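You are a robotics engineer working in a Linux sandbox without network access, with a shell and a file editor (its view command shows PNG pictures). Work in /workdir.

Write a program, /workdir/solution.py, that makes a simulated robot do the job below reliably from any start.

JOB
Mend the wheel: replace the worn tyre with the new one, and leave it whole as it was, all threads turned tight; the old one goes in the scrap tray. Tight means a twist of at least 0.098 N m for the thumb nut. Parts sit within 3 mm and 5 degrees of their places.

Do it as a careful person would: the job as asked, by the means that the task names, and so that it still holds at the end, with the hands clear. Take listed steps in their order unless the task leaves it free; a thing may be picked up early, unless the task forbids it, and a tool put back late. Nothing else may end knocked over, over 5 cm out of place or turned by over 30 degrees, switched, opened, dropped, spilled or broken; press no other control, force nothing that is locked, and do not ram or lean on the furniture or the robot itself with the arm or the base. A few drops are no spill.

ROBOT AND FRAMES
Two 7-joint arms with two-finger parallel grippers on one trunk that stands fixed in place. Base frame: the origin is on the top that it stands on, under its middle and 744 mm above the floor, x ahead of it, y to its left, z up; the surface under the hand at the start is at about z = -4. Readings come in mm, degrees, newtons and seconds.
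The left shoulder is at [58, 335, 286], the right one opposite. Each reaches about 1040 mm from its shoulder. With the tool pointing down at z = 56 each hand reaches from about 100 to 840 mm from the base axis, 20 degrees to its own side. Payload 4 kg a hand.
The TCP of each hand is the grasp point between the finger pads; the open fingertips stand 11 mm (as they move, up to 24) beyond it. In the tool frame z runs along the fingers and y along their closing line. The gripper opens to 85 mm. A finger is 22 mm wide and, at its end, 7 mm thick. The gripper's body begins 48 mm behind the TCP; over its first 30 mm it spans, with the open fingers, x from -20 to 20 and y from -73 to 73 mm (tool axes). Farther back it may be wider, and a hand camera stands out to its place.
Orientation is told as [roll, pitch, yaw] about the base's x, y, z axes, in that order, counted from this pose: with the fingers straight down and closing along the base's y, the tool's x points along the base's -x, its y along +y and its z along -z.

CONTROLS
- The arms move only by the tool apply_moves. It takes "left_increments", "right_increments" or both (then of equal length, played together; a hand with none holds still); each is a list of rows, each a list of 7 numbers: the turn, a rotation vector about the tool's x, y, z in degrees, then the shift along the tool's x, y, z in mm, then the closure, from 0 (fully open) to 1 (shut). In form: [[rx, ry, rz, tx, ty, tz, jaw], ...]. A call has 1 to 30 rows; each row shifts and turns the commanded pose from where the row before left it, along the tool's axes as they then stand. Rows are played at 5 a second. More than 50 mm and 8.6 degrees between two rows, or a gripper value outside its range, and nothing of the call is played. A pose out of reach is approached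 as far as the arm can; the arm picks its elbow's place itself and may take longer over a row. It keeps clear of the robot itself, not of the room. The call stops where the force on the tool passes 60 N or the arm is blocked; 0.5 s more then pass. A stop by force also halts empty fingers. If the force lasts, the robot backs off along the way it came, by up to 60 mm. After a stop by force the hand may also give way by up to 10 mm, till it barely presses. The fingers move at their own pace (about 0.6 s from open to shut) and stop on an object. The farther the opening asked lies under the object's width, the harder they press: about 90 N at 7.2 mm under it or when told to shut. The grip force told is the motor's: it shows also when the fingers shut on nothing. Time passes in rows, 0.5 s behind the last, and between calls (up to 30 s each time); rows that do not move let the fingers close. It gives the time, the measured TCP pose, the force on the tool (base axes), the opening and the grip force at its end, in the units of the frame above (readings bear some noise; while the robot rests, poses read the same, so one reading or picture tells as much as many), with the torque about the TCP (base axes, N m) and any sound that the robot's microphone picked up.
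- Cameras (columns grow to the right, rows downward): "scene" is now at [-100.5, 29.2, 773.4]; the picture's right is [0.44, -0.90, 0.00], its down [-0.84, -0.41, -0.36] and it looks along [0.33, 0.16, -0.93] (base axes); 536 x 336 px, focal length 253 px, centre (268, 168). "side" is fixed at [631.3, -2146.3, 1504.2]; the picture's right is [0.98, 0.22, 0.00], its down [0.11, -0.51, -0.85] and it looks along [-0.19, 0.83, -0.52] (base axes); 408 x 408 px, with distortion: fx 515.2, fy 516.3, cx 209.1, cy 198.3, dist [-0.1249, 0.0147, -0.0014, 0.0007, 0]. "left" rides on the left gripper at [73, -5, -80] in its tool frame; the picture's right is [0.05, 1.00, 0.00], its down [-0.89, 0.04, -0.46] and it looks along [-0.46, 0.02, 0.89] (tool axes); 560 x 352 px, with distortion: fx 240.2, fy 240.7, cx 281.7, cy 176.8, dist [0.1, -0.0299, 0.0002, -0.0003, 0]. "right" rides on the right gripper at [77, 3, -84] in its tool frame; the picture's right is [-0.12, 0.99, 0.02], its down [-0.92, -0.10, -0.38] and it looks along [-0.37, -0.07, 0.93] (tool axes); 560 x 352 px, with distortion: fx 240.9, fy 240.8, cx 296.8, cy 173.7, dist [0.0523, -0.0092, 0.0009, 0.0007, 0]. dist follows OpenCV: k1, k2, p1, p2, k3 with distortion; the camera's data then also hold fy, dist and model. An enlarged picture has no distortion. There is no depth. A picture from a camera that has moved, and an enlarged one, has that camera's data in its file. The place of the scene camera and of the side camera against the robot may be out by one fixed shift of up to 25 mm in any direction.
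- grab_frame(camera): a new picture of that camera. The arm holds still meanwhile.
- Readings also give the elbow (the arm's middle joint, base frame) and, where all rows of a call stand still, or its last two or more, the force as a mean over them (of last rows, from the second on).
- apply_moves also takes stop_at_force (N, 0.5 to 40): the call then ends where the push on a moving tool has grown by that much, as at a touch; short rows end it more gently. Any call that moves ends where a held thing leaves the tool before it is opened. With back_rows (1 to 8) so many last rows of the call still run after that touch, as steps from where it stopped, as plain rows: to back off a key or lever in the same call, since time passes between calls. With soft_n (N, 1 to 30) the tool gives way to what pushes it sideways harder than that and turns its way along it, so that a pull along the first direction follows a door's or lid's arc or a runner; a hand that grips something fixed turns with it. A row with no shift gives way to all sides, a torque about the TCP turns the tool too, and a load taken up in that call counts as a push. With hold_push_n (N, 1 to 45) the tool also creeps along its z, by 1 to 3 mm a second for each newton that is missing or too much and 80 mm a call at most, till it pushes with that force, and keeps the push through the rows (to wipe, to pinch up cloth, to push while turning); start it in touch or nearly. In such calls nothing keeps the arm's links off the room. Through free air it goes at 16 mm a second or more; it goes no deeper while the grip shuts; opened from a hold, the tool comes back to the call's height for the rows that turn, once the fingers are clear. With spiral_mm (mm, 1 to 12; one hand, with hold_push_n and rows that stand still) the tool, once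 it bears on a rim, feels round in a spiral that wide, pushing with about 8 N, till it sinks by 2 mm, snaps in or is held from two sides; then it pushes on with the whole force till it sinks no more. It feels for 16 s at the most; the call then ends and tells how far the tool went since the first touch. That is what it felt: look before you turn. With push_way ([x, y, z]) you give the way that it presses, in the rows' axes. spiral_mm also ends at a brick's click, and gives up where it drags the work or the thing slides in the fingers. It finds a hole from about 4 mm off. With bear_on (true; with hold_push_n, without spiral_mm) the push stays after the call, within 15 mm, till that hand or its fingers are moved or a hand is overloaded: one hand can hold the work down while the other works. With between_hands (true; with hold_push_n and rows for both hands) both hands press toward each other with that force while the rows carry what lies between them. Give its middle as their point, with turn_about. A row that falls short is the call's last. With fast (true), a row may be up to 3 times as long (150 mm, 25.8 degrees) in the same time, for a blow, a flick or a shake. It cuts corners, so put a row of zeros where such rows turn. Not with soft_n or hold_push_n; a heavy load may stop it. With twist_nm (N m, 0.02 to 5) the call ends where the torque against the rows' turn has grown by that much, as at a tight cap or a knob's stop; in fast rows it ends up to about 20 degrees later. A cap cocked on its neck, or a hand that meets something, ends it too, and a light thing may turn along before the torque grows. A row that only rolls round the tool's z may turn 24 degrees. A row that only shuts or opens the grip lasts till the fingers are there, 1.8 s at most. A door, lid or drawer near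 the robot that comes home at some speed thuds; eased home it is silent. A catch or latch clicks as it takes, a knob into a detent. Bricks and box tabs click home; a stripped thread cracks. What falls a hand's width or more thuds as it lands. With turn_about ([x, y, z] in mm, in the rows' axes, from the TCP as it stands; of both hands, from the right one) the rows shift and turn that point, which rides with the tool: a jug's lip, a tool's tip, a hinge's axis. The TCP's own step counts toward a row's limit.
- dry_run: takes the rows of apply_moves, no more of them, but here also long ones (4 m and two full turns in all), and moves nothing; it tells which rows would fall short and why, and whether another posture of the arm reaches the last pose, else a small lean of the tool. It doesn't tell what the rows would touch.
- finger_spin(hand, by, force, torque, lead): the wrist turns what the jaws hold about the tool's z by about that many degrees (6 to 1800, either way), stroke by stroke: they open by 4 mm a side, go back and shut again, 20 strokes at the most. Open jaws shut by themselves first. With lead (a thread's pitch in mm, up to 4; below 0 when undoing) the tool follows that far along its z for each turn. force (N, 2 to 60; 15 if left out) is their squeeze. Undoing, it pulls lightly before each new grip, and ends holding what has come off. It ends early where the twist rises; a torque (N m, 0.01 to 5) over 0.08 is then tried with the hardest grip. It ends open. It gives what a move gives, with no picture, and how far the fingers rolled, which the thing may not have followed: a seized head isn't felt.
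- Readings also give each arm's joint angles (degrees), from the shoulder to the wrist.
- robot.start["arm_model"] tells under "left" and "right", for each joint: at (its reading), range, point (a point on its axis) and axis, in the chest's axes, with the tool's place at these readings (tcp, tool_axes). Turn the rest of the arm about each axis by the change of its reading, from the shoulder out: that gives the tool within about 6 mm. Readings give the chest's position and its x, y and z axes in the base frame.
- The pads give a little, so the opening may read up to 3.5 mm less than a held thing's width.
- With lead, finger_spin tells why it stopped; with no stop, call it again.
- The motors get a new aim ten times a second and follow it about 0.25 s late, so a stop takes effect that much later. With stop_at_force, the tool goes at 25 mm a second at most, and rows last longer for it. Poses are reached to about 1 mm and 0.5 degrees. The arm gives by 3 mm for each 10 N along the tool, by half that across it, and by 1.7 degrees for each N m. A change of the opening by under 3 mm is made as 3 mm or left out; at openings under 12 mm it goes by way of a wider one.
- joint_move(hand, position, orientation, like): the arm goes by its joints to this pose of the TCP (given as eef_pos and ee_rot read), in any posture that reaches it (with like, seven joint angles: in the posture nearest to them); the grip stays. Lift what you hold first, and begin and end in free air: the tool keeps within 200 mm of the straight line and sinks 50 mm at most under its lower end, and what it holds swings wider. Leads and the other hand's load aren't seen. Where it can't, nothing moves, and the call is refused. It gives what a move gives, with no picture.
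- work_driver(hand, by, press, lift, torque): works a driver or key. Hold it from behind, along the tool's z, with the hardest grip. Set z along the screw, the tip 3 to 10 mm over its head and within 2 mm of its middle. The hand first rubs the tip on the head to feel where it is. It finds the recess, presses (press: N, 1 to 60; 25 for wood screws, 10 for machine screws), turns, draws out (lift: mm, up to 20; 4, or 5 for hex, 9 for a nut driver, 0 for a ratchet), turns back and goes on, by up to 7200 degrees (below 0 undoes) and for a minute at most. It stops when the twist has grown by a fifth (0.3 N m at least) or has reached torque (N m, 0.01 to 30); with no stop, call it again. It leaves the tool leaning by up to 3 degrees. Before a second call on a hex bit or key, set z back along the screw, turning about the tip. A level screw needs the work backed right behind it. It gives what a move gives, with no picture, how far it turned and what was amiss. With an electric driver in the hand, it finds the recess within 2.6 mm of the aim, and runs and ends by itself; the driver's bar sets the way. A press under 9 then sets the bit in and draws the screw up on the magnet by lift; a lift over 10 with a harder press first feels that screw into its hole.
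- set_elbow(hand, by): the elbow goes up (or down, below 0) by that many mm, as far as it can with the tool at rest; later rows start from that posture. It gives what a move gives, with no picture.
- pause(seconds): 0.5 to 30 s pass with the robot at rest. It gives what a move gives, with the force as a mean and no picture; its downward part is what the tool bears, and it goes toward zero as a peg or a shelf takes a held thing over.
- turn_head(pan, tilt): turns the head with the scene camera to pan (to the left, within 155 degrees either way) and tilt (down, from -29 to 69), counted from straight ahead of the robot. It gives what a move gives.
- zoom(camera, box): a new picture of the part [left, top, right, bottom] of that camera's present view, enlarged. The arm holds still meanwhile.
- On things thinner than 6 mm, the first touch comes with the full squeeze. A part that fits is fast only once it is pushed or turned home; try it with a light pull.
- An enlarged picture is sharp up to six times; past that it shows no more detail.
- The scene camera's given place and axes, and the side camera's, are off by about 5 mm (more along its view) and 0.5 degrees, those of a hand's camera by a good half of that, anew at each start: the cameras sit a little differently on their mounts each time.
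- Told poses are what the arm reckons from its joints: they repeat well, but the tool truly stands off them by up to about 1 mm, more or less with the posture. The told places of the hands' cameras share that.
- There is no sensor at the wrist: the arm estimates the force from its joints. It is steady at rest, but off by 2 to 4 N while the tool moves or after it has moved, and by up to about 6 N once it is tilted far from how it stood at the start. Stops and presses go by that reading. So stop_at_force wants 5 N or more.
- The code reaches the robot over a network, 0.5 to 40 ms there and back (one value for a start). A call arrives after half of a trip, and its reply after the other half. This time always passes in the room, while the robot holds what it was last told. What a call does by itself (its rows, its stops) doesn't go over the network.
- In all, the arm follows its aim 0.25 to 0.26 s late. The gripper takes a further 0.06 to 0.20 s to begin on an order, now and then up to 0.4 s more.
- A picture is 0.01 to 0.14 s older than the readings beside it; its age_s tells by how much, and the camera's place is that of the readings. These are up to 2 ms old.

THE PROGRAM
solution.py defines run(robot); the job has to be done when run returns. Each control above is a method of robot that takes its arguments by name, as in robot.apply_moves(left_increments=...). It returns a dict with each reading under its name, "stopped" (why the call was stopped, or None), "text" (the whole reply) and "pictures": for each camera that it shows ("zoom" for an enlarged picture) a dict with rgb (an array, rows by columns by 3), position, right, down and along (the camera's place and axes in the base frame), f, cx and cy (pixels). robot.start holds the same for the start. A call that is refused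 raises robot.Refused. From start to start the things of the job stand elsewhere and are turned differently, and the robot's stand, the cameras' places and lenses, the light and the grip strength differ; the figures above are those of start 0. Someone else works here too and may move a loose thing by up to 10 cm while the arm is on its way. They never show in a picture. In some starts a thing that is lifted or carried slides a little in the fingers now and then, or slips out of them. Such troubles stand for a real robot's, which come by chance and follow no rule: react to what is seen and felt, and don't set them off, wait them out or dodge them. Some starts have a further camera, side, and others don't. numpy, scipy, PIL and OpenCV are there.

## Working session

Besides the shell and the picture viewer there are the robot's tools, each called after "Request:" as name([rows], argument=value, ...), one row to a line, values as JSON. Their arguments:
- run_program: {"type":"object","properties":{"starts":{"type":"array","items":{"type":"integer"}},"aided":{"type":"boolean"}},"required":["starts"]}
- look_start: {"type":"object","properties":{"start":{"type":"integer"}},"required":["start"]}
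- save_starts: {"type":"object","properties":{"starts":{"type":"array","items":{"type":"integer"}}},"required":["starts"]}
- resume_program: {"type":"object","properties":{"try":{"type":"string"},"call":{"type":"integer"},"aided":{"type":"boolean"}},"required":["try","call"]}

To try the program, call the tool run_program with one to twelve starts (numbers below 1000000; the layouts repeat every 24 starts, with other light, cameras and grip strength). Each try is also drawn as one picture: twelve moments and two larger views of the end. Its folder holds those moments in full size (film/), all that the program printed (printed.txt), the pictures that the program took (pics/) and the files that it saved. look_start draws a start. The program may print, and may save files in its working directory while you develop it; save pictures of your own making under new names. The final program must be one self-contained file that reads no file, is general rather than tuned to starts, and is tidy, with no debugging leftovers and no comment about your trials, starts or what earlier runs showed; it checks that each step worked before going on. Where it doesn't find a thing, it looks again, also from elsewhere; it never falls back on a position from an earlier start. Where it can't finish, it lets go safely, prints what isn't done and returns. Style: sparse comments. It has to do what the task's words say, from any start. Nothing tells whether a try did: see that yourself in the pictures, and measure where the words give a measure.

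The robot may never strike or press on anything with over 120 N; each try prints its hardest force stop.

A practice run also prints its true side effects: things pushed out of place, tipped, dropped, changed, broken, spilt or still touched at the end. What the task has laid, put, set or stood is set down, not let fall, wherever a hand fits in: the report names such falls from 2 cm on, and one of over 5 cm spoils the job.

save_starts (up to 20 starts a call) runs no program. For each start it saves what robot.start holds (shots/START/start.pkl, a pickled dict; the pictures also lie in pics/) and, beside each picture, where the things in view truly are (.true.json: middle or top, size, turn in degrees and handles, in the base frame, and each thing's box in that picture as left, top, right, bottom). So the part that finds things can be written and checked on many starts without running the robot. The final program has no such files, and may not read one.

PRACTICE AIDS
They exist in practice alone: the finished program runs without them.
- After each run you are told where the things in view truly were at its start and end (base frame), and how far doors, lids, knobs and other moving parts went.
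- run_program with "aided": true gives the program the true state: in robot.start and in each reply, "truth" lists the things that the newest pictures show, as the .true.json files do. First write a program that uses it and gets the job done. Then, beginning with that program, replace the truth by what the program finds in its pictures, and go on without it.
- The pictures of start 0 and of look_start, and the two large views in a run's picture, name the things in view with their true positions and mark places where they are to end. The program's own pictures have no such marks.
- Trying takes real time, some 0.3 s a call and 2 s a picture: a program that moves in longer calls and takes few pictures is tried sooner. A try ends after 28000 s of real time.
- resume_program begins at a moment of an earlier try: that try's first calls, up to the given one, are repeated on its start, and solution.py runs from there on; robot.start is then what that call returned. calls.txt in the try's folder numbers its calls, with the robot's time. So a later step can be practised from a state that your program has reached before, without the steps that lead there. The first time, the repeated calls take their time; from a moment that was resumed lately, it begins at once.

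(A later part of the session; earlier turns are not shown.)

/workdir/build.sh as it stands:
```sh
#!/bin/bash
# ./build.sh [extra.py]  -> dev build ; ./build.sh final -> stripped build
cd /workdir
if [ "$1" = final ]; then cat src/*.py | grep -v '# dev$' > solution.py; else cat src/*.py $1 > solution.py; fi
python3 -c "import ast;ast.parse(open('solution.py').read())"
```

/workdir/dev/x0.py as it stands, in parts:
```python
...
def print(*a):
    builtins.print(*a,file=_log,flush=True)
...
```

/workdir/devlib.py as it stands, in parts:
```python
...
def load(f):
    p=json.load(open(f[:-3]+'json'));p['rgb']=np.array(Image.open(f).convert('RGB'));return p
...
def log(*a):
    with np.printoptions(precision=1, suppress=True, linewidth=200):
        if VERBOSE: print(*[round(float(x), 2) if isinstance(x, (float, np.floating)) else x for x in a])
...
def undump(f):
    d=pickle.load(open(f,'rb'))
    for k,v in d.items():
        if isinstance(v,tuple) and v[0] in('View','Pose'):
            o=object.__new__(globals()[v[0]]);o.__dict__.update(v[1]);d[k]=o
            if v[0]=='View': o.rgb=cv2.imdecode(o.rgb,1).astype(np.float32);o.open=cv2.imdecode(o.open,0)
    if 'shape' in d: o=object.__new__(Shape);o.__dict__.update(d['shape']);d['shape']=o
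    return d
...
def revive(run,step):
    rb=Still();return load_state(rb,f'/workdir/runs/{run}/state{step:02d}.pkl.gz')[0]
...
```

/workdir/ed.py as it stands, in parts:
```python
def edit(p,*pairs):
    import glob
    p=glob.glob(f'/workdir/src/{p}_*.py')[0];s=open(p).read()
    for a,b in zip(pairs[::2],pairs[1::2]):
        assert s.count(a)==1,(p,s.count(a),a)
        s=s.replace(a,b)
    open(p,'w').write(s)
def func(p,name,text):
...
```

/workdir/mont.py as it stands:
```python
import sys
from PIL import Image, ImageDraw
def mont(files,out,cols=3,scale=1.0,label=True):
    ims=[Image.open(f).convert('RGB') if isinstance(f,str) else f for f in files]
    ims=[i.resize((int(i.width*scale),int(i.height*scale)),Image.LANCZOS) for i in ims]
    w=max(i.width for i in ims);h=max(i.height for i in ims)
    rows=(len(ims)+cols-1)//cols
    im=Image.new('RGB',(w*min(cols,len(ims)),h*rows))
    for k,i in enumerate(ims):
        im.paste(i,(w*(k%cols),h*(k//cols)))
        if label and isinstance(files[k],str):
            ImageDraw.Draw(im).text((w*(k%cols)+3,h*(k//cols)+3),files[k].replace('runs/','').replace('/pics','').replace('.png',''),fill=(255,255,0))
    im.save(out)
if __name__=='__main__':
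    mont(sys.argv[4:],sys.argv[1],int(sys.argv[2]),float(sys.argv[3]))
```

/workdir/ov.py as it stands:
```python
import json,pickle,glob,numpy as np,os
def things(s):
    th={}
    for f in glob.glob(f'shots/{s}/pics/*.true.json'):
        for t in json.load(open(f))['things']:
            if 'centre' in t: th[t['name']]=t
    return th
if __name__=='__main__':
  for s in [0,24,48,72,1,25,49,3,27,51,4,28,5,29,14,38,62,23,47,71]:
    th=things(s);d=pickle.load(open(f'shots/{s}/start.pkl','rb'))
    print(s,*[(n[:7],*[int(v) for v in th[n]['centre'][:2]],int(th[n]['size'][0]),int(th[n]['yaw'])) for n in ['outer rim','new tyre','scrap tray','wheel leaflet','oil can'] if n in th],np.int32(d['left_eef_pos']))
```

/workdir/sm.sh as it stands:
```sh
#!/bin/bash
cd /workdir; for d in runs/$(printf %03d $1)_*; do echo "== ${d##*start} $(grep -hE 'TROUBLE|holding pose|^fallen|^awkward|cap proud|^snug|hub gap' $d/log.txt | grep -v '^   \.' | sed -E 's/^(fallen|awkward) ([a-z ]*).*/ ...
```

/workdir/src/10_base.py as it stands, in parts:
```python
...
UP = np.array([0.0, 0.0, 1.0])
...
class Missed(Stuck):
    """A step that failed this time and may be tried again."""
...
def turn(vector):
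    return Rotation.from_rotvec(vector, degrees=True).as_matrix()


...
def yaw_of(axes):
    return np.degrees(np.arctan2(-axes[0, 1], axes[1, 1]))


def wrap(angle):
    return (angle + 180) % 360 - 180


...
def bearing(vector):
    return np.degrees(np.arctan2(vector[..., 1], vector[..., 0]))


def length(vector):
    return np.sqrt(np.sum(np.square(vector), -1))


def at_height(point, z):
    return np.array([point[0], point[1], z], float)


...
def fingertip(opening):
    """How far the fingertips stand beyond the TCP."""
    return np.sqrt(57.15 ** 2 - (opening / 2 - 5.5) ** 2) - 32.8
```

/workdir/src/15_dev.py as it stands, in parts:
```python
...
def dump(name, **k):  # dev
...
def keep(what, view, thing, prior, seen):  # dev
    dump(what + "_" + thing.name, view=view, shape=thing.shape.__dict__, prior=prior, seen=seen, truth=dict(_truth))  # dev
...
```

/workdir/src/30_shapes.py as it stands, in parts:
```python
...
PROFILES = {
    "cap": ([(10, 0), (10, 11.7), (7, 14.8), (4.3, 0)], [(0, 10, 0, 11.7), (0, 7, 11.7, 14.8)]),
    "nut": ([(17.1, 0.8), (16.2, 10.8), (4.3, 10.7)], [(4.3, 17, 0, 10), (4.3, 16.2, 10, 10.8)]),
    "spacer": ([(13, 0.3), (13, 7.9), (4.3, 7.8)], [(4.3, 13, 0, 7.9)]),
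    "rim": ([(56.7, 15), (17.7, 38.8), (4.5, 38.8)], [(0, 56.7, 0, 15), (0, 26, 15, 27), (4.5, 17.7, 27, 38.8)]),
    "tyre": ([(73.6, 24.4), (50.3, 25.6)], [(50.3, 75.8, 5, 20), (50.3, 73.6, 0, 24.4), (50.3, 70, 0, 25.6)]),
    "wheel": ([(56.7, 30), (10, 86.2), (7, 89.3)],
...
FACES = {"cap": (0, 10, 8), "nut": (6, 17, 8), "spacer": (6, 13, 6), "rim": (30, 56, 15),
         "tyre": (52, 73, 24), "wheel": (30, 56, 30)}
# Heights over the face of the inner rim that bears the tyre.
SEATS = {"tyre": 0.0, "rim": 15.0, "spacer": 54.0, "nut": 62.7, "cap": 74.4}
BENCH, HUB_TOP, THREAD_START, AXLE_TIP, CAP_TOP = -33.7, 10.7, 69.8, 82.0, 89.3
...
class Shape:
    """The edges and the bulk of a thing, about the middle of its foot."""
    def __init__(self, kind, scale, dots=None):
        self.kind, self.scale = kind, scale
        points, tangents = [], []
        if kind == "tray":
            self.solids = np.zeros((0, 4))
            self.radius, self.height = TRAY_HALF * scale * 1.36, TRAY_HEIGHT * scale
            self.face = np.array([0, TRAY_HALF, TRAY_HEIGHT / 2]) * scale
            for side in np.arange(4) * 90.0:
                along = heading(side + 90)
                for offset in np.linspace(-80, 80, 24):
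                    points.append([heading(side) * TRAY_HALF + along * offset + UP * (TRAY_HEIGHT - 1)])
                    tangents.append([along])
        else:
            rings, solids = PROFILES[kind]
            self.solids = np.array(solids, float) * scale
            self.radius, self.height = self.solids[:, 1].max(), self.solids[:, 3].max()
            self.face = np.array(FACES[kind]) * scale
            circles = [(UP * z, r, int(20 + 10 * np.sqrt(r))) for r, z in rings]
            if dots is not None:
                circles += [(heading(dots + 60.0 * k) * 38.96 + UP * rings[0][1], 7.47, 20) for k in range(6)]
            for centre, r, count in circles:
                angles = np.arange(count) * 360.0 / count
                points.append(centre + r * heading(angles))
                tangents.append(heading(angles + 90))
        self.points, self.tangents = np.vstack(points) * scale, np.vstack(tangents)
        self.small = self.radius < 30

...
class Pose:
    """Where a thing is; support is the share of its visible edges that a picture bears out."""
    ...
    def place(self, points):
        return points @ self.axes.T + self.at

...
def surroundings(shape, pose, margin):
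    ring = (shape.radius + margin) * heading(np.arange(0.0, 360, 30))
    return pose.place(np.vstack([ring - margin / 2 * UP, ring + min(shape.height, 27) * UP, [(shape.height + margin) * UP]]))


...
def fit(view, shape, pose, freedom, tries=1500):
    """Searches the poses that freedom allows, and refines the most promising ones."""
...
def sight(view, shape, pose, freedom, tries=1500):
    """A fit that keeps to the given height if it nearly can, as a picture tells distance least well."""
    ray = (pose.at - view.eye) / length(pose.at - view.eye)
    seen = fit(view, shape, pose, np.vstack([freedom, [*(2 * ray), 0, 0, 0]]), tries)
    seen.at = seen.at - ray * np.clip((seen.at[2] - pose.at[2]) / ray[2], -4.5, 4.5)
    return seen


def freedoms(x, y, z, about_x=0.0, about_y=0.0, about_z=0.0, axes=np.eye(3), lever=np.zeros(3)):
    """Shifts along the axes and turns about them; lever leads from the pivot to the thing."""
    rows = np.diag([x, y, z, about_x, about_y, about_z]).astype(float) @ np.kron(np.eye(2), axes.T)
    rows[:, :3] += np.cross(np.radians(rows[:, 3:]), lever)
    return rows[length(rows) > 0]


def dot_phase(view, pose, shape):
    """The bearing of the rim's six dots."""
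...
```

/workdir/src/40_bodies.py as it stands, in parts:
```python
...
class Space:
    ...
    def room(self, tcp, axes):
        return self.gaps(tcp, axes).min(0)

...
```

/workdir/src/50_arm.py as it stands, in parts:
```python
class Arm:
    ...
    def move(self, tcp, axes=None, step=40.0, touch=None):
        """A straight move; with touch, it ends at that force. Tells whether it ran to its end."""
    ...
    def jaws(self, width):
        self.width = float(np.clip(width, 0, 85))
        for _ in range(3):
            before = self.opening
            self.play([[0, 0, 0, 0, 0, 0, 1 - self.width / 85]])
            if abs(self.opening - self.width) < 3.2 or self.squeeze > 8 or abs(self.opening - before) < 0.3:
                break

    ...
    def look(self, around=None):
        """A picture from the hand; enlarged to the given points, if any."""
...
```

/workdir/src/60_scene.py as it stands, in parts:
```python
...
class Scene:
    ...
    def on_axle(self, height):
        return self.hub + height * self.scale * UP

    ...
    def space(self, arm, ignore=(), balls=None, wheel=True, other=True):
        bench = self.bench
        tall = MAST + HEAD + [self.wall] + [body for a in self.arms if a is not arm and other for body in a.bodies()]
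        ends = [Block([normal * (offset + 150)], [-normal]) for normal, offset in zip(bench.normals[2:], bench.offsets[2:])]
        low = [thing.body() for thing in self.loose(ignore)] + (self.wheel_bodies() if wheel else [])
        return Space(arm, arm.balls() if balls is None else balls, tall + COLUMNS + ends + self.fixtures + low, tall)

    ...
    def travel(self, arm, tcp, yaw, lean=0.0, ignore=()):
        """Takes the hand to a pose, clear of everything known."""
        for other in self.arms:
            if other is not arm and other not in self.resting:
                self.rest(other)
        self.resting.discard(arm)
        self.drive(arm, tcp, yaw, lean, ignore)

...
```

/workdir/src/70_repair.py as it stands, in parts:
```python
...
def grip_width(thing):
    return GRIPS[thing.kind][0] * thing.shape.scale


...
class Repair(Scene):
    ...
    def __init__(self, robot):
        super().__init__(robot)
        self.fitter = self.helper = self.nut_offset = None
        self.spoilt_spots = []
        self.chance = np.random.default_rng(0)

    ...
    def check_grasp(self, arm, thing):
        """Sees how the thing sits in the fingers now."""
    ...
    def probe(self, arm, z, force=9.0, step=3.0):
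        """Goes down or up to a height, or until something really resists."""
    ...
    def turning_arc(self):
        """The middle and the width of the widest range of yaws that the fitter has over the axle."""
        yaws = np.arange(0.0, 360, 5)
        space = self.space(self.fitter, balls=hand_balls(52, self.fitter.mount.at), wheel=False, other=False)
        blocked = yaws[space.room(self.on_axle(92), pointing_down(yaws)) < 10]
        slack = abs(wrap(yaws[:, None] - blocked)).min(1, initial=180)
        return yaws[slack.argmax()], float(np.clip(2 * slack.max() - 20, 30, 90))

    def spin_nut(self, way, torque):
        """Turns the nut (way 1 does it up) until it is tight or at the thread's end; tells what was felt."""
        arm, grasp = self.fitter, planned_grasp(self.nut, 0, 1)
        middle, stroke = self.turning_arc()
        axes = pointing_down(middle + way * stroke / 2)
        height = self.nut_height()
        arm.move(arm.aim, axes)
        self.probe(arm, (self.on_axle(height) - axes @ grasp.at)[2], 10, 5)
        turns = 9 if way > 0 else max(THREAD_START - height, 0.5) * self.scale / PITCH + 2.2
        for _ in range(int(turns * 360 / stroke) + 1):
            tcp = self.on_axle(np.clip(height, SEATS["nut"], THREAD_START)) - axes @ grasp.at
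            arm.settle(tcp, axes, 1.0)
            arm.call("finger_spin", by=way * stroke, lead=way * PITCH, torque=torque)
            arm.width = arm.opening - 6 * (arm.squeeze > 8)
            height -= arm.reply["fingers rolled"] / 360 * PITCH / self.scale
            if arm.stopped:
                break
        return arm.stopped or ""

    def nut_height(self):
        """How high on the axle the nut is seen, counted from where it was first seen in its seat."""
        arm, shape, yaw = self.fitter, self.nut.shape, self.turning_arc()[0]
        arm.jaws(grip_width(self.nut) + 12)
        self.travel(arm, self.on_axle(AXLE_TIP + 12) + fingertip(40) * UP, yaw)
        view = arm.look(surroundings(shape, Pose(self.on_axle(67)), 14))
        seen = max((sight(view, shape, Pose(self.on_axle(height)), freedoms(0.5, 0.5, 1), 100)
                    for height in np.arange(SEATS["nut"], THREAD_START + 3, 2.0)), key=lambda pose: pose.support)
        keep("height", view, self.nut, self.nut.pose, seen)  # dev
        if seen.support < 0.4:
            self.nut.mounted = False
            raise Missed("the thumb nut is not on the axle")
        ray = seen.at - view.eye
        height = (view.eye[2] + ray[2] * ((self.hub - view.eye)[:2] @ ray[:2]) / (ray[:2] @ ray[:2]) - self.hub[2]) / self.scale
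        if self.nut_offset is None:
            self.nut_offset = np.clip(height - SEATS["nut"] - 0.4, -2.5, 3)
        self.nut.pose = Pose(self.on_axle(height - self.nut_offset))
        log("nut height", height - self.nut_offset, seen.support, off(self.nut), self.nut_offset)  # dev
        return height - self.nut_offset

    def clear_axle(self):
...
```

```bash
cd /workdir && cat > dev/nh.py <<'E'
from devlib import *
from multiprocessing import Pool
PROFILES["tip"]=([(3.0,0)],[(0,3.0,-1,0)]); FACES["tip"]=(0,3,0)
def along_axis(view,p,axis,hub,scale):
    ray=p-view.eye
    return (view.eye[2]+ray[2]*((axis-view.eye)[:2]@ray[:2])/(ray[:2]@ray[:2])-hub[2])/scale
def one(run):
    out=[]
    try: R=revive(run,2)
    except Exception as e: return out
    for f in sorted(glob.glob(f'runs/{run}/d*height*.pkl')):
        d=undump(f);v=d['view'];t=d['truth'].get('thumb nut')
        seen=d['seen']
        if seen.support<0.4: continue
        old=along_axis(v,seen.at,R.hub,R.hub,R.scale)
        tip=fit(v,Shape('tip',R.scale),Pose(R.on_axle(AXLE_TIP)),freedoms(1,1,0),400)
        new=along_axis(v,seen.place(10.8*R.scale*UP),tip.at,R.hub,R.scale)-10.8
        rim=max((sight(v,R.rim.shape,Pose(R.on_axle(15),turn(a*UP)),freedoms(1,1,0,about_z=6),300) for a in (0,20,40)),key=lambda p:p.support)
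        viarim=along_axis(v,seen.at,rim.at,R.hub,R.scale)
        out.append((run,os.path.basename(f)[1:5],old,new,viarim,tip.support,rim.support,*(tip.at-R.hub)[:2],seen.support))
    return out
runs=sorted({f.split('/')[1] for f in glob.glob('runs/*/d*height*.pkl')})
with Pool(8) as p: res=[r for r in p.map(one,runs) if r]
pickle.dump(res,open('/tmp/nh.pkl','wb'))
three=[r for r in res if len(r)==3]
print(len(res),len(three))
A=np.array([[x[2:] for x in r] for r in three])
for j,n in enumerate(('old','tip','rim')):
    for k,w in enumerate(('first','start','end')):
        x=A[:,k,j];print(n,w,x.mean().round(2),x.std().round(2),x.min().round(2),x.max().round(2))
    for k in (1,2):
        x=A[:,k,j]-A[:,0,j];print(n,'rel',k,x.mean().round(2),x.std().round(2),x.min().round(2),x.max().round(2))
print('tip support',np.percentile(A[:,:,3],[0,2,10,50]),'rim',np.percentile(A[:,:,4],[0,2,10,50]))
E
time PYTHONPATH=. python3 dev/nh.py
```

```text
Traceback (most recent call last):
  File "/workdir/dev/nh.py", line 1, in <module>
    from devlib import *
  File "/workdir/devlib.py", line 6, in <module>
    exec(compile(open(_f).read(),_f,'exec'))
    ~~~~^^^^^^^^^^^^^^^^^^^^^^^^^^^^^^^^^^^^
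  File "/workdir/src/10_base.py", line 8, in <module>
    import cv2
ModuleNotFoundError: No module named 'cv2'

real	0m0.144s
user	0m0.198s
sys	0m0.024s
```

```bash
cd /workdir && python3 - <<'E'
import pickle,numpy as np
res=pickle.load(open('/tmp/nh.pkl','rb'))
x=np.array([r[3] for run in res for r in run]); print(np.sort(x[x<67]).round(1)[[0,1,2,-5,-4,-3,-2,-1]], np.sort(x[x>=67]).round(1)[[0,1,2,-3,-2,-1]])
for run in res:
    for r in run:
        if r[5]<0.85 or 64<r[3]<68.5: print(r[0],r[1],np.round(r[2:],2))
E
for s in 057_start5032 056_start5021; do ls runs/$s/pics | grep png | tr '\n' ' ' | sed 's/.png//g; s/_zoom//g'; echo; done
```

```text
[62.5 62.6 62.6 63.8 63.8 63.9 63.9 63.9] [68.6 68.6 68.7 71.9 72.  72.1]
017_start13 0357 [ 6.974e+01  6.963e+01  7.037e+01  7.300e-01  6.300e-01 -4.000e-02
  0.000e+00  6.800e-01]
017_start17 0162 [68.82 69.2  69.41  0.76  0.58 -0.15  0.37  0.74]
017_start17 0362 [ 6.889e+01  6.908e+01  6.915e+01  7.800e-01  6.500e-01  5.000e-02
 -1.800e-01  7.000e-01]
018_start0 0154 [72.04 71.51 72.04  0.81  0.56 -0.11  0.13  0.75]
024_start0 0377 [72.73 72.03 71.92  0.65  0.61 -0.65  0.09  0.75]
024_start19 0152 [71.01 71.12 70.96  0.59  0.7   0.39 -0.27  0.69]
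024_start19 0386 [72.72 71.45 71.23  0.73  0.67  0.72 -0.38  0.75]
043_start2039 0359 [71.39 71.66 71.63  0.7   0.6   0.25 -0.17  0.86]
044_start3000 0407 [7.081e+01 7.205e+01 7.190e+01 6.500e-01 6.100e-01 8.000e-01 5.000e-02
 8.300e-01]
055_start3016 0385 [71.61 71.86 71.6   0.68  0.62  0.09  0.09  0.64]
000_left 000_right 000_scene 000_side 002_scene 004_scene 006_scene 008_scene 009 022 027_left 031_right 038 043 048 062_scene 078 089_scene 091_scene 094 107 203_scene 205_scene 209 220 229_scene 231_scene 236 249 258_scene 262 273 281 286_right 287_right 290_right 298 301 307_right 313 323_left 332 334 337_left 344 355_right 356 357 361 372 386 389_right 393 403 416 419_right 423 432 440 444 529 543_right 547 557 570 
000_left 000_right 000_scene 000_side 002_scene 004_scene 006_scene 008_scene 009 018 022_right 025_left 029 033 037 053_scene 072 083_scene 085_scene 088 101 197_scene 199_scene 204 215 224_scene 226_scene 229 240 249_scene 253 268 275 277 292 297_right 298_right 301_right 310 313 316_right 323 335_left 343 345 348_left 355 366_left 367 368 372 382 392 395_left 399 411_left 412 413 414 415 420 430 440 443_left 447 456 468 473 536 547_left 551 561 573 
```

```bash
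cd /workdir && python3 - <<'E'
from PIL import Image, ImageDraw
import glob
rows=[('057_start5032',['249','355','356','361','372','386']),('056_start5021',['240','366','367','372','382','392'])]
W,H=400,250
o=Image.new('RGB',(W*3,H*4))
k=0
for d,ns in rows:
    for n in ns:
        i=Image.open(glob.glob(f'runs/{d}/pics/{n}_*.png')[0]).convert('RGB').resize((W,H)); ImageDraw.Draw(i).text((4,4),d[-4:]+' '+n,fill=(255,255,0)); o.paste(i,(k%3*W,k//3*H)); k+=1
o.save('/tmp/rim.png')
E
```

```text
(no output)
```

View /tmp/rim.png

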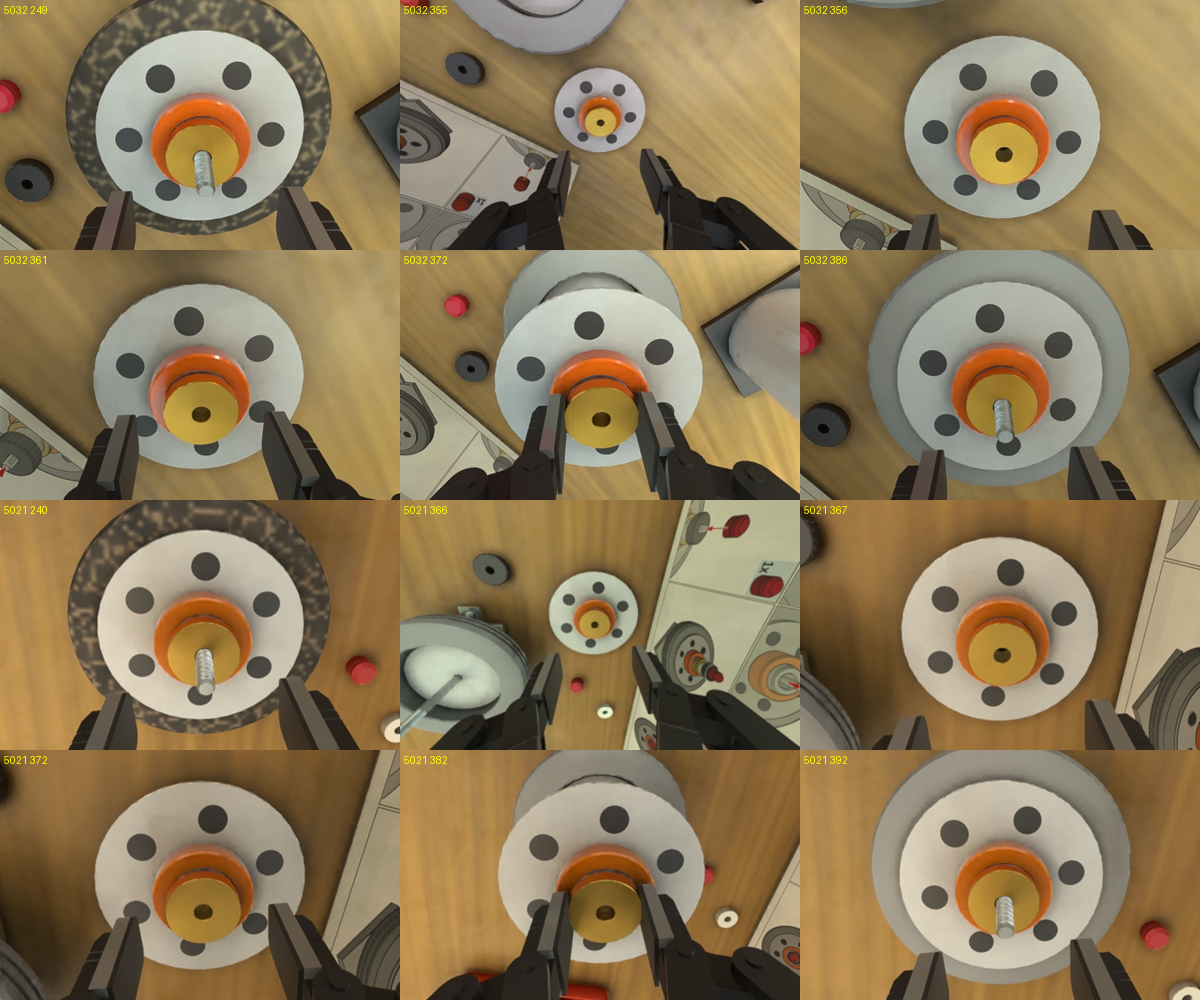

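```bash
cd /workdir && cat ed.py | head -30; sed -n '/^def fit/,/^def sight/p' src/30_shapes.py | head -8; sed -n '/    def mount/,/    def seated/p' src/70_repair.py; cat > dev/ph.py <<'E'
from devlib import *
fs=sorted(glob.glob('runs/0[45]*/d*_outer_rim.pkl'))
print(len(fs))
E=[]
for f in fs:
    d=undump(f)
    if 'seen' not in d: continue
    sh=d['shape'];v=d['view'];seen=d['seen']
    dots=bearing(sh.points[-120:-100].mean(0))
    e=[wrap(6*(dot_phase(v,Pose(p.at,seen.axes),sh)-dots))/6 for p in (seen,d['prior'])]
    E.append(e+[seen.support])
    if max(map(abs,e))>4: print(f,np.round(E[-1],2))
E=np.array(E);print(np.percentile(abs(E[:,:2]),[50,90,98],axis=0),np.percentile(E[:,2],[0,2,10,50]))
E
python3 dev/ph.py
```

```text
def edit(p,*pairs):
    import glob
    p=glob.glob(f'/workdir/src/{p}_*.py')[0];s=open(p).read()
    for a,b in zip(pairs[::2],pairs[1::2]):
        assert s.count(a)==1,(p,s.count(a),a)
        s=s.replace(a,b)
    open(p,'w').write(s)
def func(p,name,text):
    "replaces a whole function or method"
    import glob,re
    p=glob.glob(f'/workdir/src/{p}_*.py')[0];L=open(p).read().split('\n')
    i=[k for k,l in enumerate(L) if re.match(r' *(def|class) '+name+r'[(:]',l)];assert len(i)==1,(name,i);i=i[0]
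    ind=len(L[i])-len(L[i].lstrip());j=i+1
    while j<len(L) and (not L[j].strip() or len(L[j])-len(L[j].lstrip())>ind): j+=1
    while not L[j-1].strip(): j-=1
    new=text.strip('\n').split('\n') if text else []
    if not text: i-=1+(ind==0)
    open(p,'w').write('\n'.join(L[:i]+new+L[j:]))
def fit(view, shape, pose, freedom, tries=1500):
    """Searches the poses that freedom allows, and refines the most promising ones."""
    points, pixels, normals, _ = outline(view, shape, pose)
    if len(points) < 12:
        return Pose(pose.at, pose.axes)
    steps = np.random.default_rng(0).normal(size=(tries, len(freedom))) @ freedom
    steps *= np.linspace(0, 1, tries)[:, None] ** 0.5
    spots = np.einsum("nij,kj->nki", turn(steps[:, 3:]), points @ pose.axes.T) + pose.at + steps[:, None, :3]
    def mount(self, arm, thing):
        rest = self.on_axle(RESTS[thing.kind])
        like = yaw_of(arm.aim_axes) - yaw_of(arm.aim_axes @ arm.grasp.axes) if thing.kind not in ("tyre", "nut") else None
        self.carry(arm, thing, rest, self.on_axle(AXLE_TIP + 14)[2] - rest[2], like)
        above = arm.aim[2]
        for slack in (4, 6, 7):
            if not self.check_grasp(arm, thing) or arm.grasp.carried_by(arm.aim, self.level_axes(arm)).tilt() > 6:
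                raise Missed(f"the {thing.name} sits badly in the fingers")
            if self.thread_on(arm, thing, rest, slack):
                break
            arm.move(at_height(arm.aim, above), step=6)
        else:
            raise Missed(f"the {thing.name} does not go onto the axle")
        thing.pose = Pose(rest, turn(yaw_of(arm.axes @ arm.grasp.axes) * UP))
        thing.last_yaw = yaw_of(arm.axes)
        self.let_go(arm, thing, self.on_axle(CAP_TOP + 12)[2] + fingertip(30))
        if not self.seated(arm, thing, thing.pose):
            raise Missed(f"the {thing.name} is not in its seat")

    def seated(self, arm, thing, seat):
298Traceback (most recent call last):
  File "/workdir/dev/ph.py", line 10, in <module>
    e=[wrap(6*(dot_phase(v,Pose(p.at,seen.axes),sh)-dots))/6 for p in (seen,d['prior'])]
                                                                            ~^^^^^^^^^
KeyError: 'prior'
```

```bash
cd /workdir && sed -i "s/if 'seen' not in d/if 'prior' not in d/" dev/ph.py && python3 dev/ph.py | tail -25
```

```text
298
runs/043_start2033/d0221_lodge_outer_rim.pkl [20.35 16.51  0.55]
[[0.32 0.38]
 [0.86 0.97]
 [1.54 1.52]] [0.55 0.73 0.79 0.87]
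```

```bash
cd /workdir && python3 - <<'E'
from ed import *
edit(30,'''        self.kind, self.scale = kind, scale
''','''        self.kind, self.scale, self.dots = kind, scale, dots
''',
'''    """Searches the poses that freedom allows, and refines the most promising ones."""
''','''    """Searches the poses that freedom allows, and refines the most promising ones."""
    if shape.kind == "rim":
        pose = Pose(pose.at, pose.axes @ turn(wrap(dot_phase(view, pose, shape) - shape.dots, 60) * UP))
''',
'''    "tyre": ([(73.6''','''    "tip": ([(3, 0)], [(0, 3, -1, 0)]),
    "tyre": ([(73.6''',
'''         "tyre": (52, 73, 24),''','''         "tip": (0, 3, 0), "tyre": (52, 73, 24),''')
func(10,'wrap','''
def wrap(angle, period=360):
    return (angle + period / 2) % period - period / 2
''')
func(70,'nut_height','''
    def nut_height(self):
        """How high the nut is on the axle, measured against the axle's tip in the same picture."""
        arm, shape, yaw = self.fitter, self.nut.shape, self.turning_arc()[0]
        arm.jaws(grip_width(self.nut) + 12)
        self.travel(arm, self.on_axle(AXLE_TIP + 12) + fingertip(40) * UP, yaw)
        view = arm.look(surroundings(shape, Pose(self.on_axle(67)), 14))
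        seen = max((sight(view, shape, Pose(self.on_axle(height)), freedoms(0.5, 0.5, 1), 100)
                    for height in np.arange(SEATS["nut"], THREAD_START + 3, 2.0)), key=lambda pose: pose.support)
        keep("height", view, self.nut, self.nut.pose, seen)  # dev
        if seen.support < 0.4:
            self.nut.mounted = False
            raise Missed("the thumb nut is not on the axle")
        tip = fit(view, Shape("tip", self.scale), Pose(self.on_axle(AXLE_TIP)), freedoms(1, 1, 0), 400)
        ray, axle = seen.place(shape.height * UP) - view.eye, (tip.at if tip.support > 0.5 else self.hub) - view.eye
        top = view.eye[2] + ray[2] * (axle[:2] @ ray[:2]) / (ray[:2] @ ray[:2])
        self.nut.pose = Pose(at_height(self.hub, top - shape.height))
        log("nut height", (top - shape.height - self.hub[2]) / self.scale, seen.support, off(self.nut), tip.support)  # dev
        return (top - shape.height - self.hub[2]) / self.scale
''')
edit(70,'self.fitter = self.helper = self.nut_offset = None','self.fitter = self.helper = None',
'''            raise Missed(f"the {thing.name} does not go onto the axle")
''','''            raise Missed(f"the {thing.name} does not go onto the axle")
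        if thing is self.rim:
            self.line_up_rim(arm)
''',
'''    def mount(self, arm, thing):
''','''    def line_up_rim(self, arm):
        """Turns the held rim on the axle until its six dots stand as they did."""
        if not self.check_grasp(arm, self.rim):
            return
        error, seat = wrap(yaw_of(arm.axes @ arm.grasp.axes), 60), arm.tcp[2]
        tcp, axes = self.hub + turn(-error * UP) @ (arm.aim - self.hub), turn(-error * UP) @ arm.aim_axes
        log("line up", error)  # dev
        if abs(error) > 3 and self.space(arm, self.things, wheel=False).room(tcp, axes) > 3:
            arm.move(at_height(arm.aim, seat + 3), step=3)
            arm.move(at_height(tcp, seat + 3), axes)
            self.probe(arm, seat - 4, 11, 3.5)

    def mount(self, arm, thing):
''')
E
grep -n nut_offset src/*.py; echo 'Shape.dots=property(lambda s:s.__dict__.get("dots",bearing(s.points[-120:-100].mean(0))),lambda s,v:s.__dict__.update(dots=v))' >> devlib.py
cat > dev/ph2.py <<'E'
from devlib import *
fs=sorted(glob.glob('runs/055*/d*_outer_rim.pkl'))
rng=np.random.default_rng(1);E=[]
for f in fs:
    d=undump(f)
    if 'prior' not in d: continue
    sh=d['shape'];v=d['view'];seen=d['seen'];p=d['prior']
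    s=sight(v,sh,Pose(p.at+rng.normal(size=3)*[2,2,0],p.axes@turn(rng.uniform(-30,30)*UP)),freedoms(3,3,0.3,about_z=3))
    E.append([length(s.at-seen.at),abs(wrap(yaw_of(s.axes)-yaw_of(seen.axes),60)),s.support-seen.support])
print(len(E),np.percentile(E,[0,50,90,100],axis=0))
for run,n,hub in (('057_start5032','355_right',None),('056_start5021','366_left',None)):
    pass
E
python3 dev/ph2.py; ./build.sh; sed -i "s/\^snug|/^snug|^line up|/" sm.sh
```

```text
60 [[ 0.    0.   -0.05]
 [ 0.01  0.02 -0.  ]
 [ 0.04  0.1   0.  ]
 [ 0.07  0.18  0.01]]
```

Request:
run_program(starts=[5021,5032,5039,6000,6001,6002,6003,6004,6005,6006,6007,6008], aided=true)

```text
start 5021: the program ran to its end; ended at 1068 s after 493 calls; force stops 0; side effects: none; picture: runs/058_start5021/film.png
truly, at the start (base frame, mm): new tyre middle [144.0, -105.0, 10.0], turned 180.0 degrees; outer rim middle [273.0, -308.0, 58.0], turned -40.0 degrees; reflector ring middle [273.0, -308.0, 63.0], turned -40.0 degrees; thumb nut middle [273.0, -308.0, 93.0], turned -40.0 degrees; worn tyre middle [273.0, -308.0, 41.0], turned -40.0 degrees; scrap tray top [478.0, -555.0, 1.0], turned -44.0 degrees; wheel leaflet middle [473.0, -67.0, 131.0], turned -43.0 degrees; scrap tray middle [478.0, -555.0, 9.0], turned -44.0 degrees
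truly, at the end (base frame, mm): new tyre middle [273.0, -308.0, 41.0], turned 172.0 degrees; outer rim middle [273.0, -308.0, 58.0], turned -39.0 degrees; reflector ring middle [272.0, -308.0, 63.0], turned -39.0 degrees; flanged bush middle [273.0, -308.0, 72.0], turned -39.0 degrees; axle spacer middle [273.0, -308.0, 83.0], turned -48.0 degrees; thumb nut middle [273.0, -308.0, 93.0], turned -62.0 degrees; axle cap middle [273.0, -308.0, 106.0], turned -41.0 degrees; worn tyre middle [470.0, -559.0, 13.0], turned -25.0 degrees; scrap tray top [478.0, -555.0, 1.0], turned -44.0 degrees; wheel leaflet middle [473.0, -67.0, 131.0], turned -43.0 degrees; scrap tray middle [478.0, -555.0, 9.0], turned -44.0 degrees
The wheel is mended and the worn tyre is in the scrap tray.

start 5032: the program ran to its end; ended at 1577 s after 828 calls; force stops 0; side effects: none; picture: runs/058_start5032/film.png
truly, at the start (base frame, mm): new tyre middle [212.0, 512.0, 4.0], turned -152.0 degrees; outer rim middle [195.0, 205.0, 53.0], turned -96.0 degrees; reflector ring middle [195.0, 205.0, 58.0], turned -96.0 degrees; flanged bush middle [195.0, 205.0, 68.0], turned -96.0 degrees; thumb nut middle [195.0, 205.0, 89.0], turned -96.0 degrees; axle cap middle [195.0, 205.0, 102.0], turned -96.0 degrees; worn tyre middle [195.0, 205.0, 36.0], turned -96.0 degrees; scrap tray top [177.0, -16.0, -5.0], turned -107.0 degrees; wheel leaflet middle [472.0, 142.0, 122.0], turned -89.0 degrees; scrap tray middle [177.0, -16.0, 4.0], turned -107.0 degrees
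truly, at the end (base frame, mm): new tyre middle [195.0, 204.0, 36.0], turned -160.0 degrees; outer rim middle [195.0, 205.0, 53.0], turned -96.0 degrees; reflector ring middle [195.0, 205.0, 58.0], turned -78.0 degrees; flanged bush middle [195.0, 205.0, 68.0], turned -96.0 degrees; axle spacer middle [195.0, 205.0, 79.0], turned -102.0 degrees; thumb nut middle [195.0, 205.0, 89.0], turned 142.0 degrees; axle cap middle [195.0, 205.0, 102.0], turned -149.0 degrees; worn tyre middle [183.0, -6.0, 8.0], turned -105.0 degrees; scrap tray top [177.0, -16.0, -5.0], turned -107.0 degrees; oil can middle [554.0, -376.0, 78.0], turned -68.0 degrees
The wheel is mended and the worn tyre is in the scrap tray.

start 5039: the program ran to its end; ended at 1102 s after 521 calls; force stops 0; side effects: none; picture: runs/058_start5039/film.png
truly, at the start (base frame, mm): new tyre middle [466.0, 481.0, 6.0], turned -124.0 degrees; outer rim middle [192.0, 222.0, 54.0], turned -96.0 degrees; reflector ring middle [192.0, 222.0, 60.0], turned -96.0 degrees; flanged bush middle [192.0, 222.0, 69.0], turned -96.0 degrees; thumb nut middle [192.0, 222.0, 90.0], turned -96.0 degrees; worn tyre middle [192.0, 222.0, 38.0], turned -96.0 degrees; scrap tray top [180.0, -43.0, -2.0], turned -106.0 degrees; wheel leaflet middle [439.0, 111.0, 126.0], turned -93.0 degrees; scrap tray middle [180.0, -43.0, 6.0], turned -106.0 degrees
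truly, at the end (base frame, mm): new tyre middle [192.0, 223.0, 38.0], turned -146.0 degrees; outer rim middle [192.0, 222.0, 54.0], turned -96.0 degrees; reflector ring middle [192.0, 222.0, 60.0], turned -96.0 degrees; flanged bush middle [192.0, 222.0, 69.0], turned -96.0 degrees; axle spacer middle [192.0, 223.0, 80.0], turned -97.0 degrees; thumb nut middle [192.0, 222.0, 90.0], turned 66.0 degrees; axle cap middle [192.0, 223.0, 104.0], turned -96.0 degrees; worn tyre middle [178.0, -46.0, 10.0], turned -118.0 degrees; scrap tray top [180.0, -43.0, -2.0], turned -106.0 degrees; oil can middle [515.0, -306.0, 89.0], turned -160.0 degrees
The wheel is mended and the worn tyre is in the scrap tray.

start 6000: the program ran to its end; ended at 1057 s after 481 calls; force stops 0; side effects: none; picture: runs/058_start6000/film.png
truly, at the start (base frame, mm): new tyre middle [65.0, 522.0, 9.0], turned -50.0 degrees; outer rim middle [121.0, 184.0, 57.0], turned -84.0 degrees; reflector ring middle [121.0, 184.0, 62.0], turned -84.0 degrees; flanged bush middle [121.0, 184.0, 71.0], turned -84.0 degrees; thumb nut middle [121.0, 184.0, 93.0], turned 150.0 degrees; axle cap middle [121.0, 184.0, 105.0], turned -84.0 degrees; worn tyre middle [121.0, 184.0, 40.0], turned -84.0 degrees; scrap tray top [220.0, -165.0, 0.0], turned -101.0 degrees; wheel leaflet middle [360.0, 220.0, 125.0], turned -104.0 degrees; scrap tray middle [220.0, -165.0, 8.0], turned -101.0 degrees
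truly, at the end (base frame, mm): inner rim middle [121.0, 185.0, 31.0], turned -85.0 degrees; new tyre middle [121.0, 184.0, 40.0], turned -171.0 degrees; outer rim middle [121.0, 185.0, 57.0], turned -85.0 degrees; reflector ring middle [121.0, 185.0, 62.0], turned -84.0 degrees; flanged bush middle [121.0, 185.0, 71.0], turned -85.0 degrees; axle spacer middle [121.0, 184.0, 82.0], turned -85.0 degrees; thumb nut middle [121.0, 184.0, 92.0], turned -42.0 degrees; axle cap middle [121.0, 184.0, 105.0], turned -84.0 degrees; worn tyre middle [220.0, -153.0, 12.0], turned -84.0 degrees; scrap tray top [220.0, -164.0, 0.0], turned -101.0 degrees; oil can middle [532.0, -323.0, 89.0], turned -86.0 degrees; scrap tray middle [220.0, -164.0, 8.0], turned -101.0 degrees
The wheel is mended and the worn tyre is in the scrap tray.

start 6001: the program ran to its end; ended at 1135 s after 525 calls; force stops 0; side effects: none; picture: runs/058_start6001/film.png
truly, at the start (base frame, mm): new tyre middle [-163.0, 364.0, 3.0], turned -96.0 degrees; outer rim middle [52.0, 152.0, 54.0], turned 134.0 degrees; reflector ring middle [52.0, 152.0, 59.0], turned 134.0 degrees; thumb nut middle [52.0, 152.0, 91.0], turned 134.0 degrees; axle cap middle [52.0, 152.0, 104.0], turned 134.0 degrees; worn tyre middle [52.0, 152.0, 36.0], turned 134.0 degrees; scrap tray top [345.0, -155.0, -6.0], turned -172.0 degrees; scrap tray middle [345.0, -155.0, 2.0], turned -172.0 degrees
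truly, at the end (base frame, mm): inner rim middle [52.0, 152.0, 27.0], turned 135.0 degrees; new tyre middle [52.0, 152.0, 36.0], turned 122.0 degrees; outer rim middle [52.0, 152.0, 54.0], turned 135.0 degrees; reflector ring middle [52.0, 151.0, 59.0], turned 135.0 degrees; flanged bush middle [52.0, 152.0, 69.0], turned 135.0 degrees; axle spacer middle [52.0, 152.0, 81.0], turned 134.0 degrees; thumb nut middle [52.0, 152.0, 91.0], turned 169.0 degrees; axle cap middle [52.0, 152.0, 104.0], turned 134.0 degrees; worn tyre middle [337.0, -141.0, 7.0], turned 142.0 degrees; scrap tray top [345.0, -155.0, -6.0], turned -172.0 degrees
The wheel is mended and the worn tyre is in the scrap tray.

start 6002: the program ran to its end; ended at 1037 s after 491 calls; force stops 0; side effects: none; picture: runs/058_start6002/film.png
truly, at the start (base frame, mm): new tyre middle [259.0, 380.0, 7.0], turned -27.0 degrees; outer rim middle [155.0, 135.0, 59.0], turned -96.0 degrees; reflector ring middle [155.0, 135.0, 64.0], turned -96.0 degrees; thumb nut middle [155.0, 135.0, 96.0], turned -96.0 degrees; axle cap middle [155.0, 135.0, 110.0], turned -96.0 degrees; worn tyre middle [155.0, 135.0, 41.0], turned -96.0 degrees; scrap tray top [235.0, -122.0, -1.0], turned -139.0 degrees; wheel leaflet middle [506.0, 16.0, 130.0], turned -92.0 degrees; scrap tray middle [235.0, -122.0, 7.0], turned -139.0 degrees
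truly, at the end (base frame, mm): new tyre middle [154.0, 135.0, 41.0], turned -27.0 degrees; outer rim middle [155.0, 135.0, 59.0], turned -96.0 degrees; reflector ring middle [154.0, 134.0, 64.0], turned -96.0 degrees; flanged bush middle [155.0, 135.0, 74.0], turned -96.0 degrees; thumb nut middle [155.0, 135.0, 96.0], turned -77.0 degrees; axle cap middle [155.0, 135.0, 110.0], turned -95.0 degrees; worn tyre middle [233.0, -121.0, 11.0], turned -81.0 degrees; scrap tray top [235.0, -121.0, -1.0], turned -139.0 degrees; oil can middle [495.0, -450.0, 81.0], turned -156.0 degrees
The wheel is mended and the worn tyre is in the scrap tray.

start 6003: the program ran to its end; ended at 1066 s after 510 calls; force stops 1, the hardest at 60 N; side effects: none; picture: runs/058_start6003/film.png
truly, at the start (base frame, mm): new tyre middle [161.0, -18.0, 11.0], turned -60.0 degrees; outer rim middle [118.0, 191.0, 60.0], turned 94.0 degrees; reflector ring middle [118.0, 191.0, 65.0], turned 94.0 degrees; thumb nut middle [118.0, 191.0, 97.0], turned -176.0 degrees; axle cap middle [118.0, 191.0, 109.0], turned 94.0 degrees; worn tyre middle [118.0, 191.0, 44.0], turned 94.0 degrees
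truly, at the end (base frame, mm): inner rim middle [118.0, 191.0, 35.0], turned 92.0 degrees; new tyre middle [118.0, 191.0, 44.0], turned -60.0 degrees; outer rim middle [118.0, 191.0, 60.0], turned 34.0 degrees; reflector ring middle [118.0, 191.0, 65.0], turned 35.0 degrees; flanged bush middle [118.0, 191.0, 75.0], turned 34.0 degrees; axle spacer middle [118.0, 192.0, 86.0], turned 94.0 degrees; thumb nut middle [118.0, 191.0, 96.0], turned -71.0 degrees; axle cap middle [118.0, 192.0, 109.0], turned 91.0 degrees; worn tyre middle [110.0, 577.0, 15.0], turned 107.0 degrees; scrap tray middle [111.0, 574.0, 11.0], turned 89.0 degrees
The wheel is mended and the worn tyre is in the scrap tray.

start 6004: the program ran to its end; ended at 1167 s after 594 calls; force stops 0; side effects: none; picture: runs/058_start6004/film.png
truly, at the start (base frame, mm): new tyre middle [-153.0, 124.0, 8.0], turned -125.0 degrees; outer rim middle [104.0, -127.0, 56.0], turned -45.0 degrees; reflector ring middle [104.0, -127.0, 61.0], turned -45.0 degrees; thumb nut middle [104.0, -127.0, 91.0], turned -45.0 degrees; axle cap middle [104.0, -127.0, 104.0], turned -45.0 degrees; worn tyre middle [104.0, -127.0, 40.0], turned -45.0 degrees; scrap tray top [265.0, -331.0, 0.0], turned -51.0 degrees; wheel leaflet middle [319.0, 83.0, 132.0], turned -55.0 degrees; scrap tray middle [265.0, -331.0, 8.0], turned -51.0 degrees
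truly, at the end (base frame, mm): new tyre middle [104.0, -127.0, 40.0], turned -147.0 degrees; outer rim middle [104.0, -127.0, 56.0], turned -45.0 degrees; reflector ring middle [104.0, -127.0, 61.0], turned -45.0 degrees; flanged bush middle [104.0, -127.0, 70.0], turned -45.0 degrees; axle spacer middle [104.0, -126.0, 82.0], turned -45.0 degrees; thumb nut middle [104.0, -127.0, 91.0], turned -15.0 degrees; axle cap middle [104.0, -127.0, 104.0], turned -45.0 degrees; worn tyre middle [268.0, -337.0, 12.0], turned 113.0 degrees; scrap tray top [265.0, -331.0, 0.0], turned -51.0 degrees; wheel leaflet middle [319.0, 83.0, 132.0], turned -55.0 degrees; scrap tray middle [265.0, -331.0, 8.0], turned -51.0 degrees
The wheel is mended and the worn tyre is in the scrap tray.

start 6005: the program ran to its end; ended at 1075 s after 511 calls; force stops 0; side effects: none; picture: runs/058_start6005/film.png
truly, at the start (base frame, mm): new tyre middle [144.0, -106.0, 10.0], turned 180.0 degrees; outer rim middle [273.0, -308.0, 58.0], turned -40.0 degrees; reflector ring middle [273.0, -308.0, 63.0], turned -40.0 degrees; flanged bush middle [273.0, -308.0, 72.0], turned -40.0 degrees; thumb nut middle [273.0, -308.0, 93.0], turned -40.0 degrees; axle cap middle [273.0, -308.0, 106.0], turned -40.0 degrees; worn tyre middle [273.0, -308.0, 41.0], turned -40.0 degrees; scrap tray top [478.0, -555.0, 1.0], turned -44.0 degrees; scrap tray middle [478.0, -555.0, 9.0], turned -44.0 degrees; wheel leaflet middle [473.0, -67.0, 131.0], turned -43.0 degrees
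truly, at the end (base frame, mm): new tyre middle [272.0, -308.0, 41.0], turned -158.0 degrees; outer rim middle [273.0, -308.0, 58.0], turned -40.0 degrees; reflector ring middle [273.0, -308.0, 63.0], turned -41.0 degrees; flanged bush middle [273.0, -308.0, 72.0], turned -40.0 degrees; axle spacer middle [272.0, -309.0, 83.0], turned -38.0 degrees; thumb nut middle [273.0, -308.0, 93.0], turned 51.0 degrees; axle cap middle [273.0, -308.0, 106.0], turned -40.0 degrees; worn tyre middle [474.0, -557.0, 13.0], turned -62.0 degrees; scrap tray top [479.0, -555.0, 1.0], turned -44.0 degrees; wheel leaflet middle [473.0, -67.0, 131.0], turned -43.0 degrees; scrap tray middle [479.0, -555.0, 9.0], turned -44.0 degrees
The wheel is mended and the worn tyre is in the scrap tray.

start 6006: the program ran to its end; ended at 1006 s after 492 calls; force stops 0; side effects: none; picture: runs/058_start6006/film.png
truly, at the start (base frame, mm): new tyre middle [194.0, -483.0, 2.0], turned 102.0 degrees; outer rim middle [164.0, -89.0, 51.0], turned -83.0 degrees; reflector ring middle [164.0, -89.0, 56.0], turned -83.0 degrees; thumb nut middle [164.0, -89.0, 87.0], turned -83.0 degrees; axle cap middle [164.0, -89.0, 100.0], turned -83.0 degrees; worn tyre middle [164.0, -89.0, 34.0], turned -83.0 degrees; scrap tray top [152.0, 122.0, -6.0], turned -85.0 degrees; wheel leaflet middle [427.0, -15.0, 113.0], turned -85.0 degrees; oil can middle [566.0, -515.0, 76.0], turned -124.0 degrees
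truly, at the end (base frame, mm): new tyre middle [164.0, -89.0, 34.0], turned 89.0 degrees; outer rim middle [164.0, -89.0, 51.0], turned -83.0 degrees; reflector ring middle [164.0, -89.0, 56.0], turned -83.0 degrees; flanged bush middle [164.0, -89.0, 66.0], turned -83.0 degrees; axle spacer middle [164.0, -88.0, 77.0], turned -83.0 degrees; thumb nut middle [164.0, -89.0, 87.0], turned 148.0 degrees; axle cap middle [164.0, -89.0, 100.0], turned -82.0 degrees; worn tyre middle [150.0, 122.0, 6.0], turned 0.0 degrees; scrap tray top [152.0, 122.0, -6.0], turned -85.0 degrees; oil can middle [566.0, -515.0, 76.0], turned -124.0 degrees
The wheel is mended and the worn tyre is in the scrap tray.

start 6007: the program ran to its end; ended at 976 s after 478 calls; force stops 0; side effects: none; picture: runs/058_start6007/film.png
truly, at the start (base frame, mm): new tyre middle [269.0, -249.0, 7.0], turned -59.0 degrees; outer rim middle [172.0, -2.0, 55.0], turned 84.0 degrees; reflector ring middle [172.0, -2.0, 60.0], turned 84.0 degrees; thumb nut middle [172.0, -2.0, 91.0], turned 84.0 degrees; worn tyre middle [172.0, -2.0, 39.0], turned 84.0 degrees; scrap tray top [227.0, 187.0, -2.0], turned 61.0 degrees; scrap tray middle [227.0, 187.0, 6.0], turned 61.0 degrees
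truly, at the end (base frame, mm): new tyre middle [172.0, -3.0, 39.0], turned -59.0 degrees; outer rim middle [172.0, -3.0, 55.0], turned 84.0 degrees; reflector ring middle [172.0, -2.0, 60.0], turned 84.0 degrees; flanged bush middle [172.0, -3.0, 70.0], turned 84.0 degrees; axle spacer middle [171.0, -3.0, 81.0], turned 85.0 degrees; thumb nut middle [172.0, -2.0, 91.0], turned 136.0 degrees; axle cap middle [172.0, -2.0, 104.0], turned 85.0 degrees; worn tyre middle [223.0, 189.0, 11.0], turned 113.0 degrees; scrap tray top [227.0, 186.0, -2.0], turned 62.0 degrees
The wheel is mended and the worn tyre is in the scrap tray.

start 6008: the program ran to its end; ended at 1015 s after 486 calls; force stops 0; side effects: none; picture: runs/058_start6008/film.png
truly, at the start (base frame, mm): new tyre middle [249.0, 449.0, 7.0], turned -63.0 degrees; outer rim middle [135.0, 173.0, 55.0], turned -89.0 degrees; reflector ring middle [135.0, 173.0, 60.0], turned -89.0 degrees; thumb nut middle [135.0, 173.0, 90.0], turned -89.0 degrees; worn tyre middle [135.0, 173.0, 38.0], turned -89.0 degrees; scrap tray top [276.0, -172.0, -2.0], turned -88.0 degrees; wheel leaflet middle [494.0, 75.0, 123.0], turned -93.0 degrees; scrap tray middle [276.0, -172.0, 6.0], turned -88.0 degrees
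truly, at the end (base frame, mm): new tyre middle [135.0, 173.0, 38.0], turned -63.0 degrees; outer rim middle [135.0, 173.0, 55.0], turned -89.0 degrees; reflector ring middle [135.0, 173.0, 60.0], turned -89.0 degrees; flanged bush middle [135.0, 173.0, 69.0], turned -89.0 degrees; axle spacer middle [135.0, 174.0, 80.0], turned -88.0 degrees; thumb nut middle [135.0, 173.0, 90.0], turned -20.0 degrees; axle cap middle [135.0, 173.0, 103.0], turned -89.0 degrees; worn tyre middle [269.0, -175.0, 10.0], turned -88.0 degrees; scrap tray top [276.0, -172.0, -2.0], turned -88.0 degrees; oil can middle [574.0, -350.0, 82.0], turned -72.0 degrees
The wheel is mended and the worn tyre is in the scrap tray.
```

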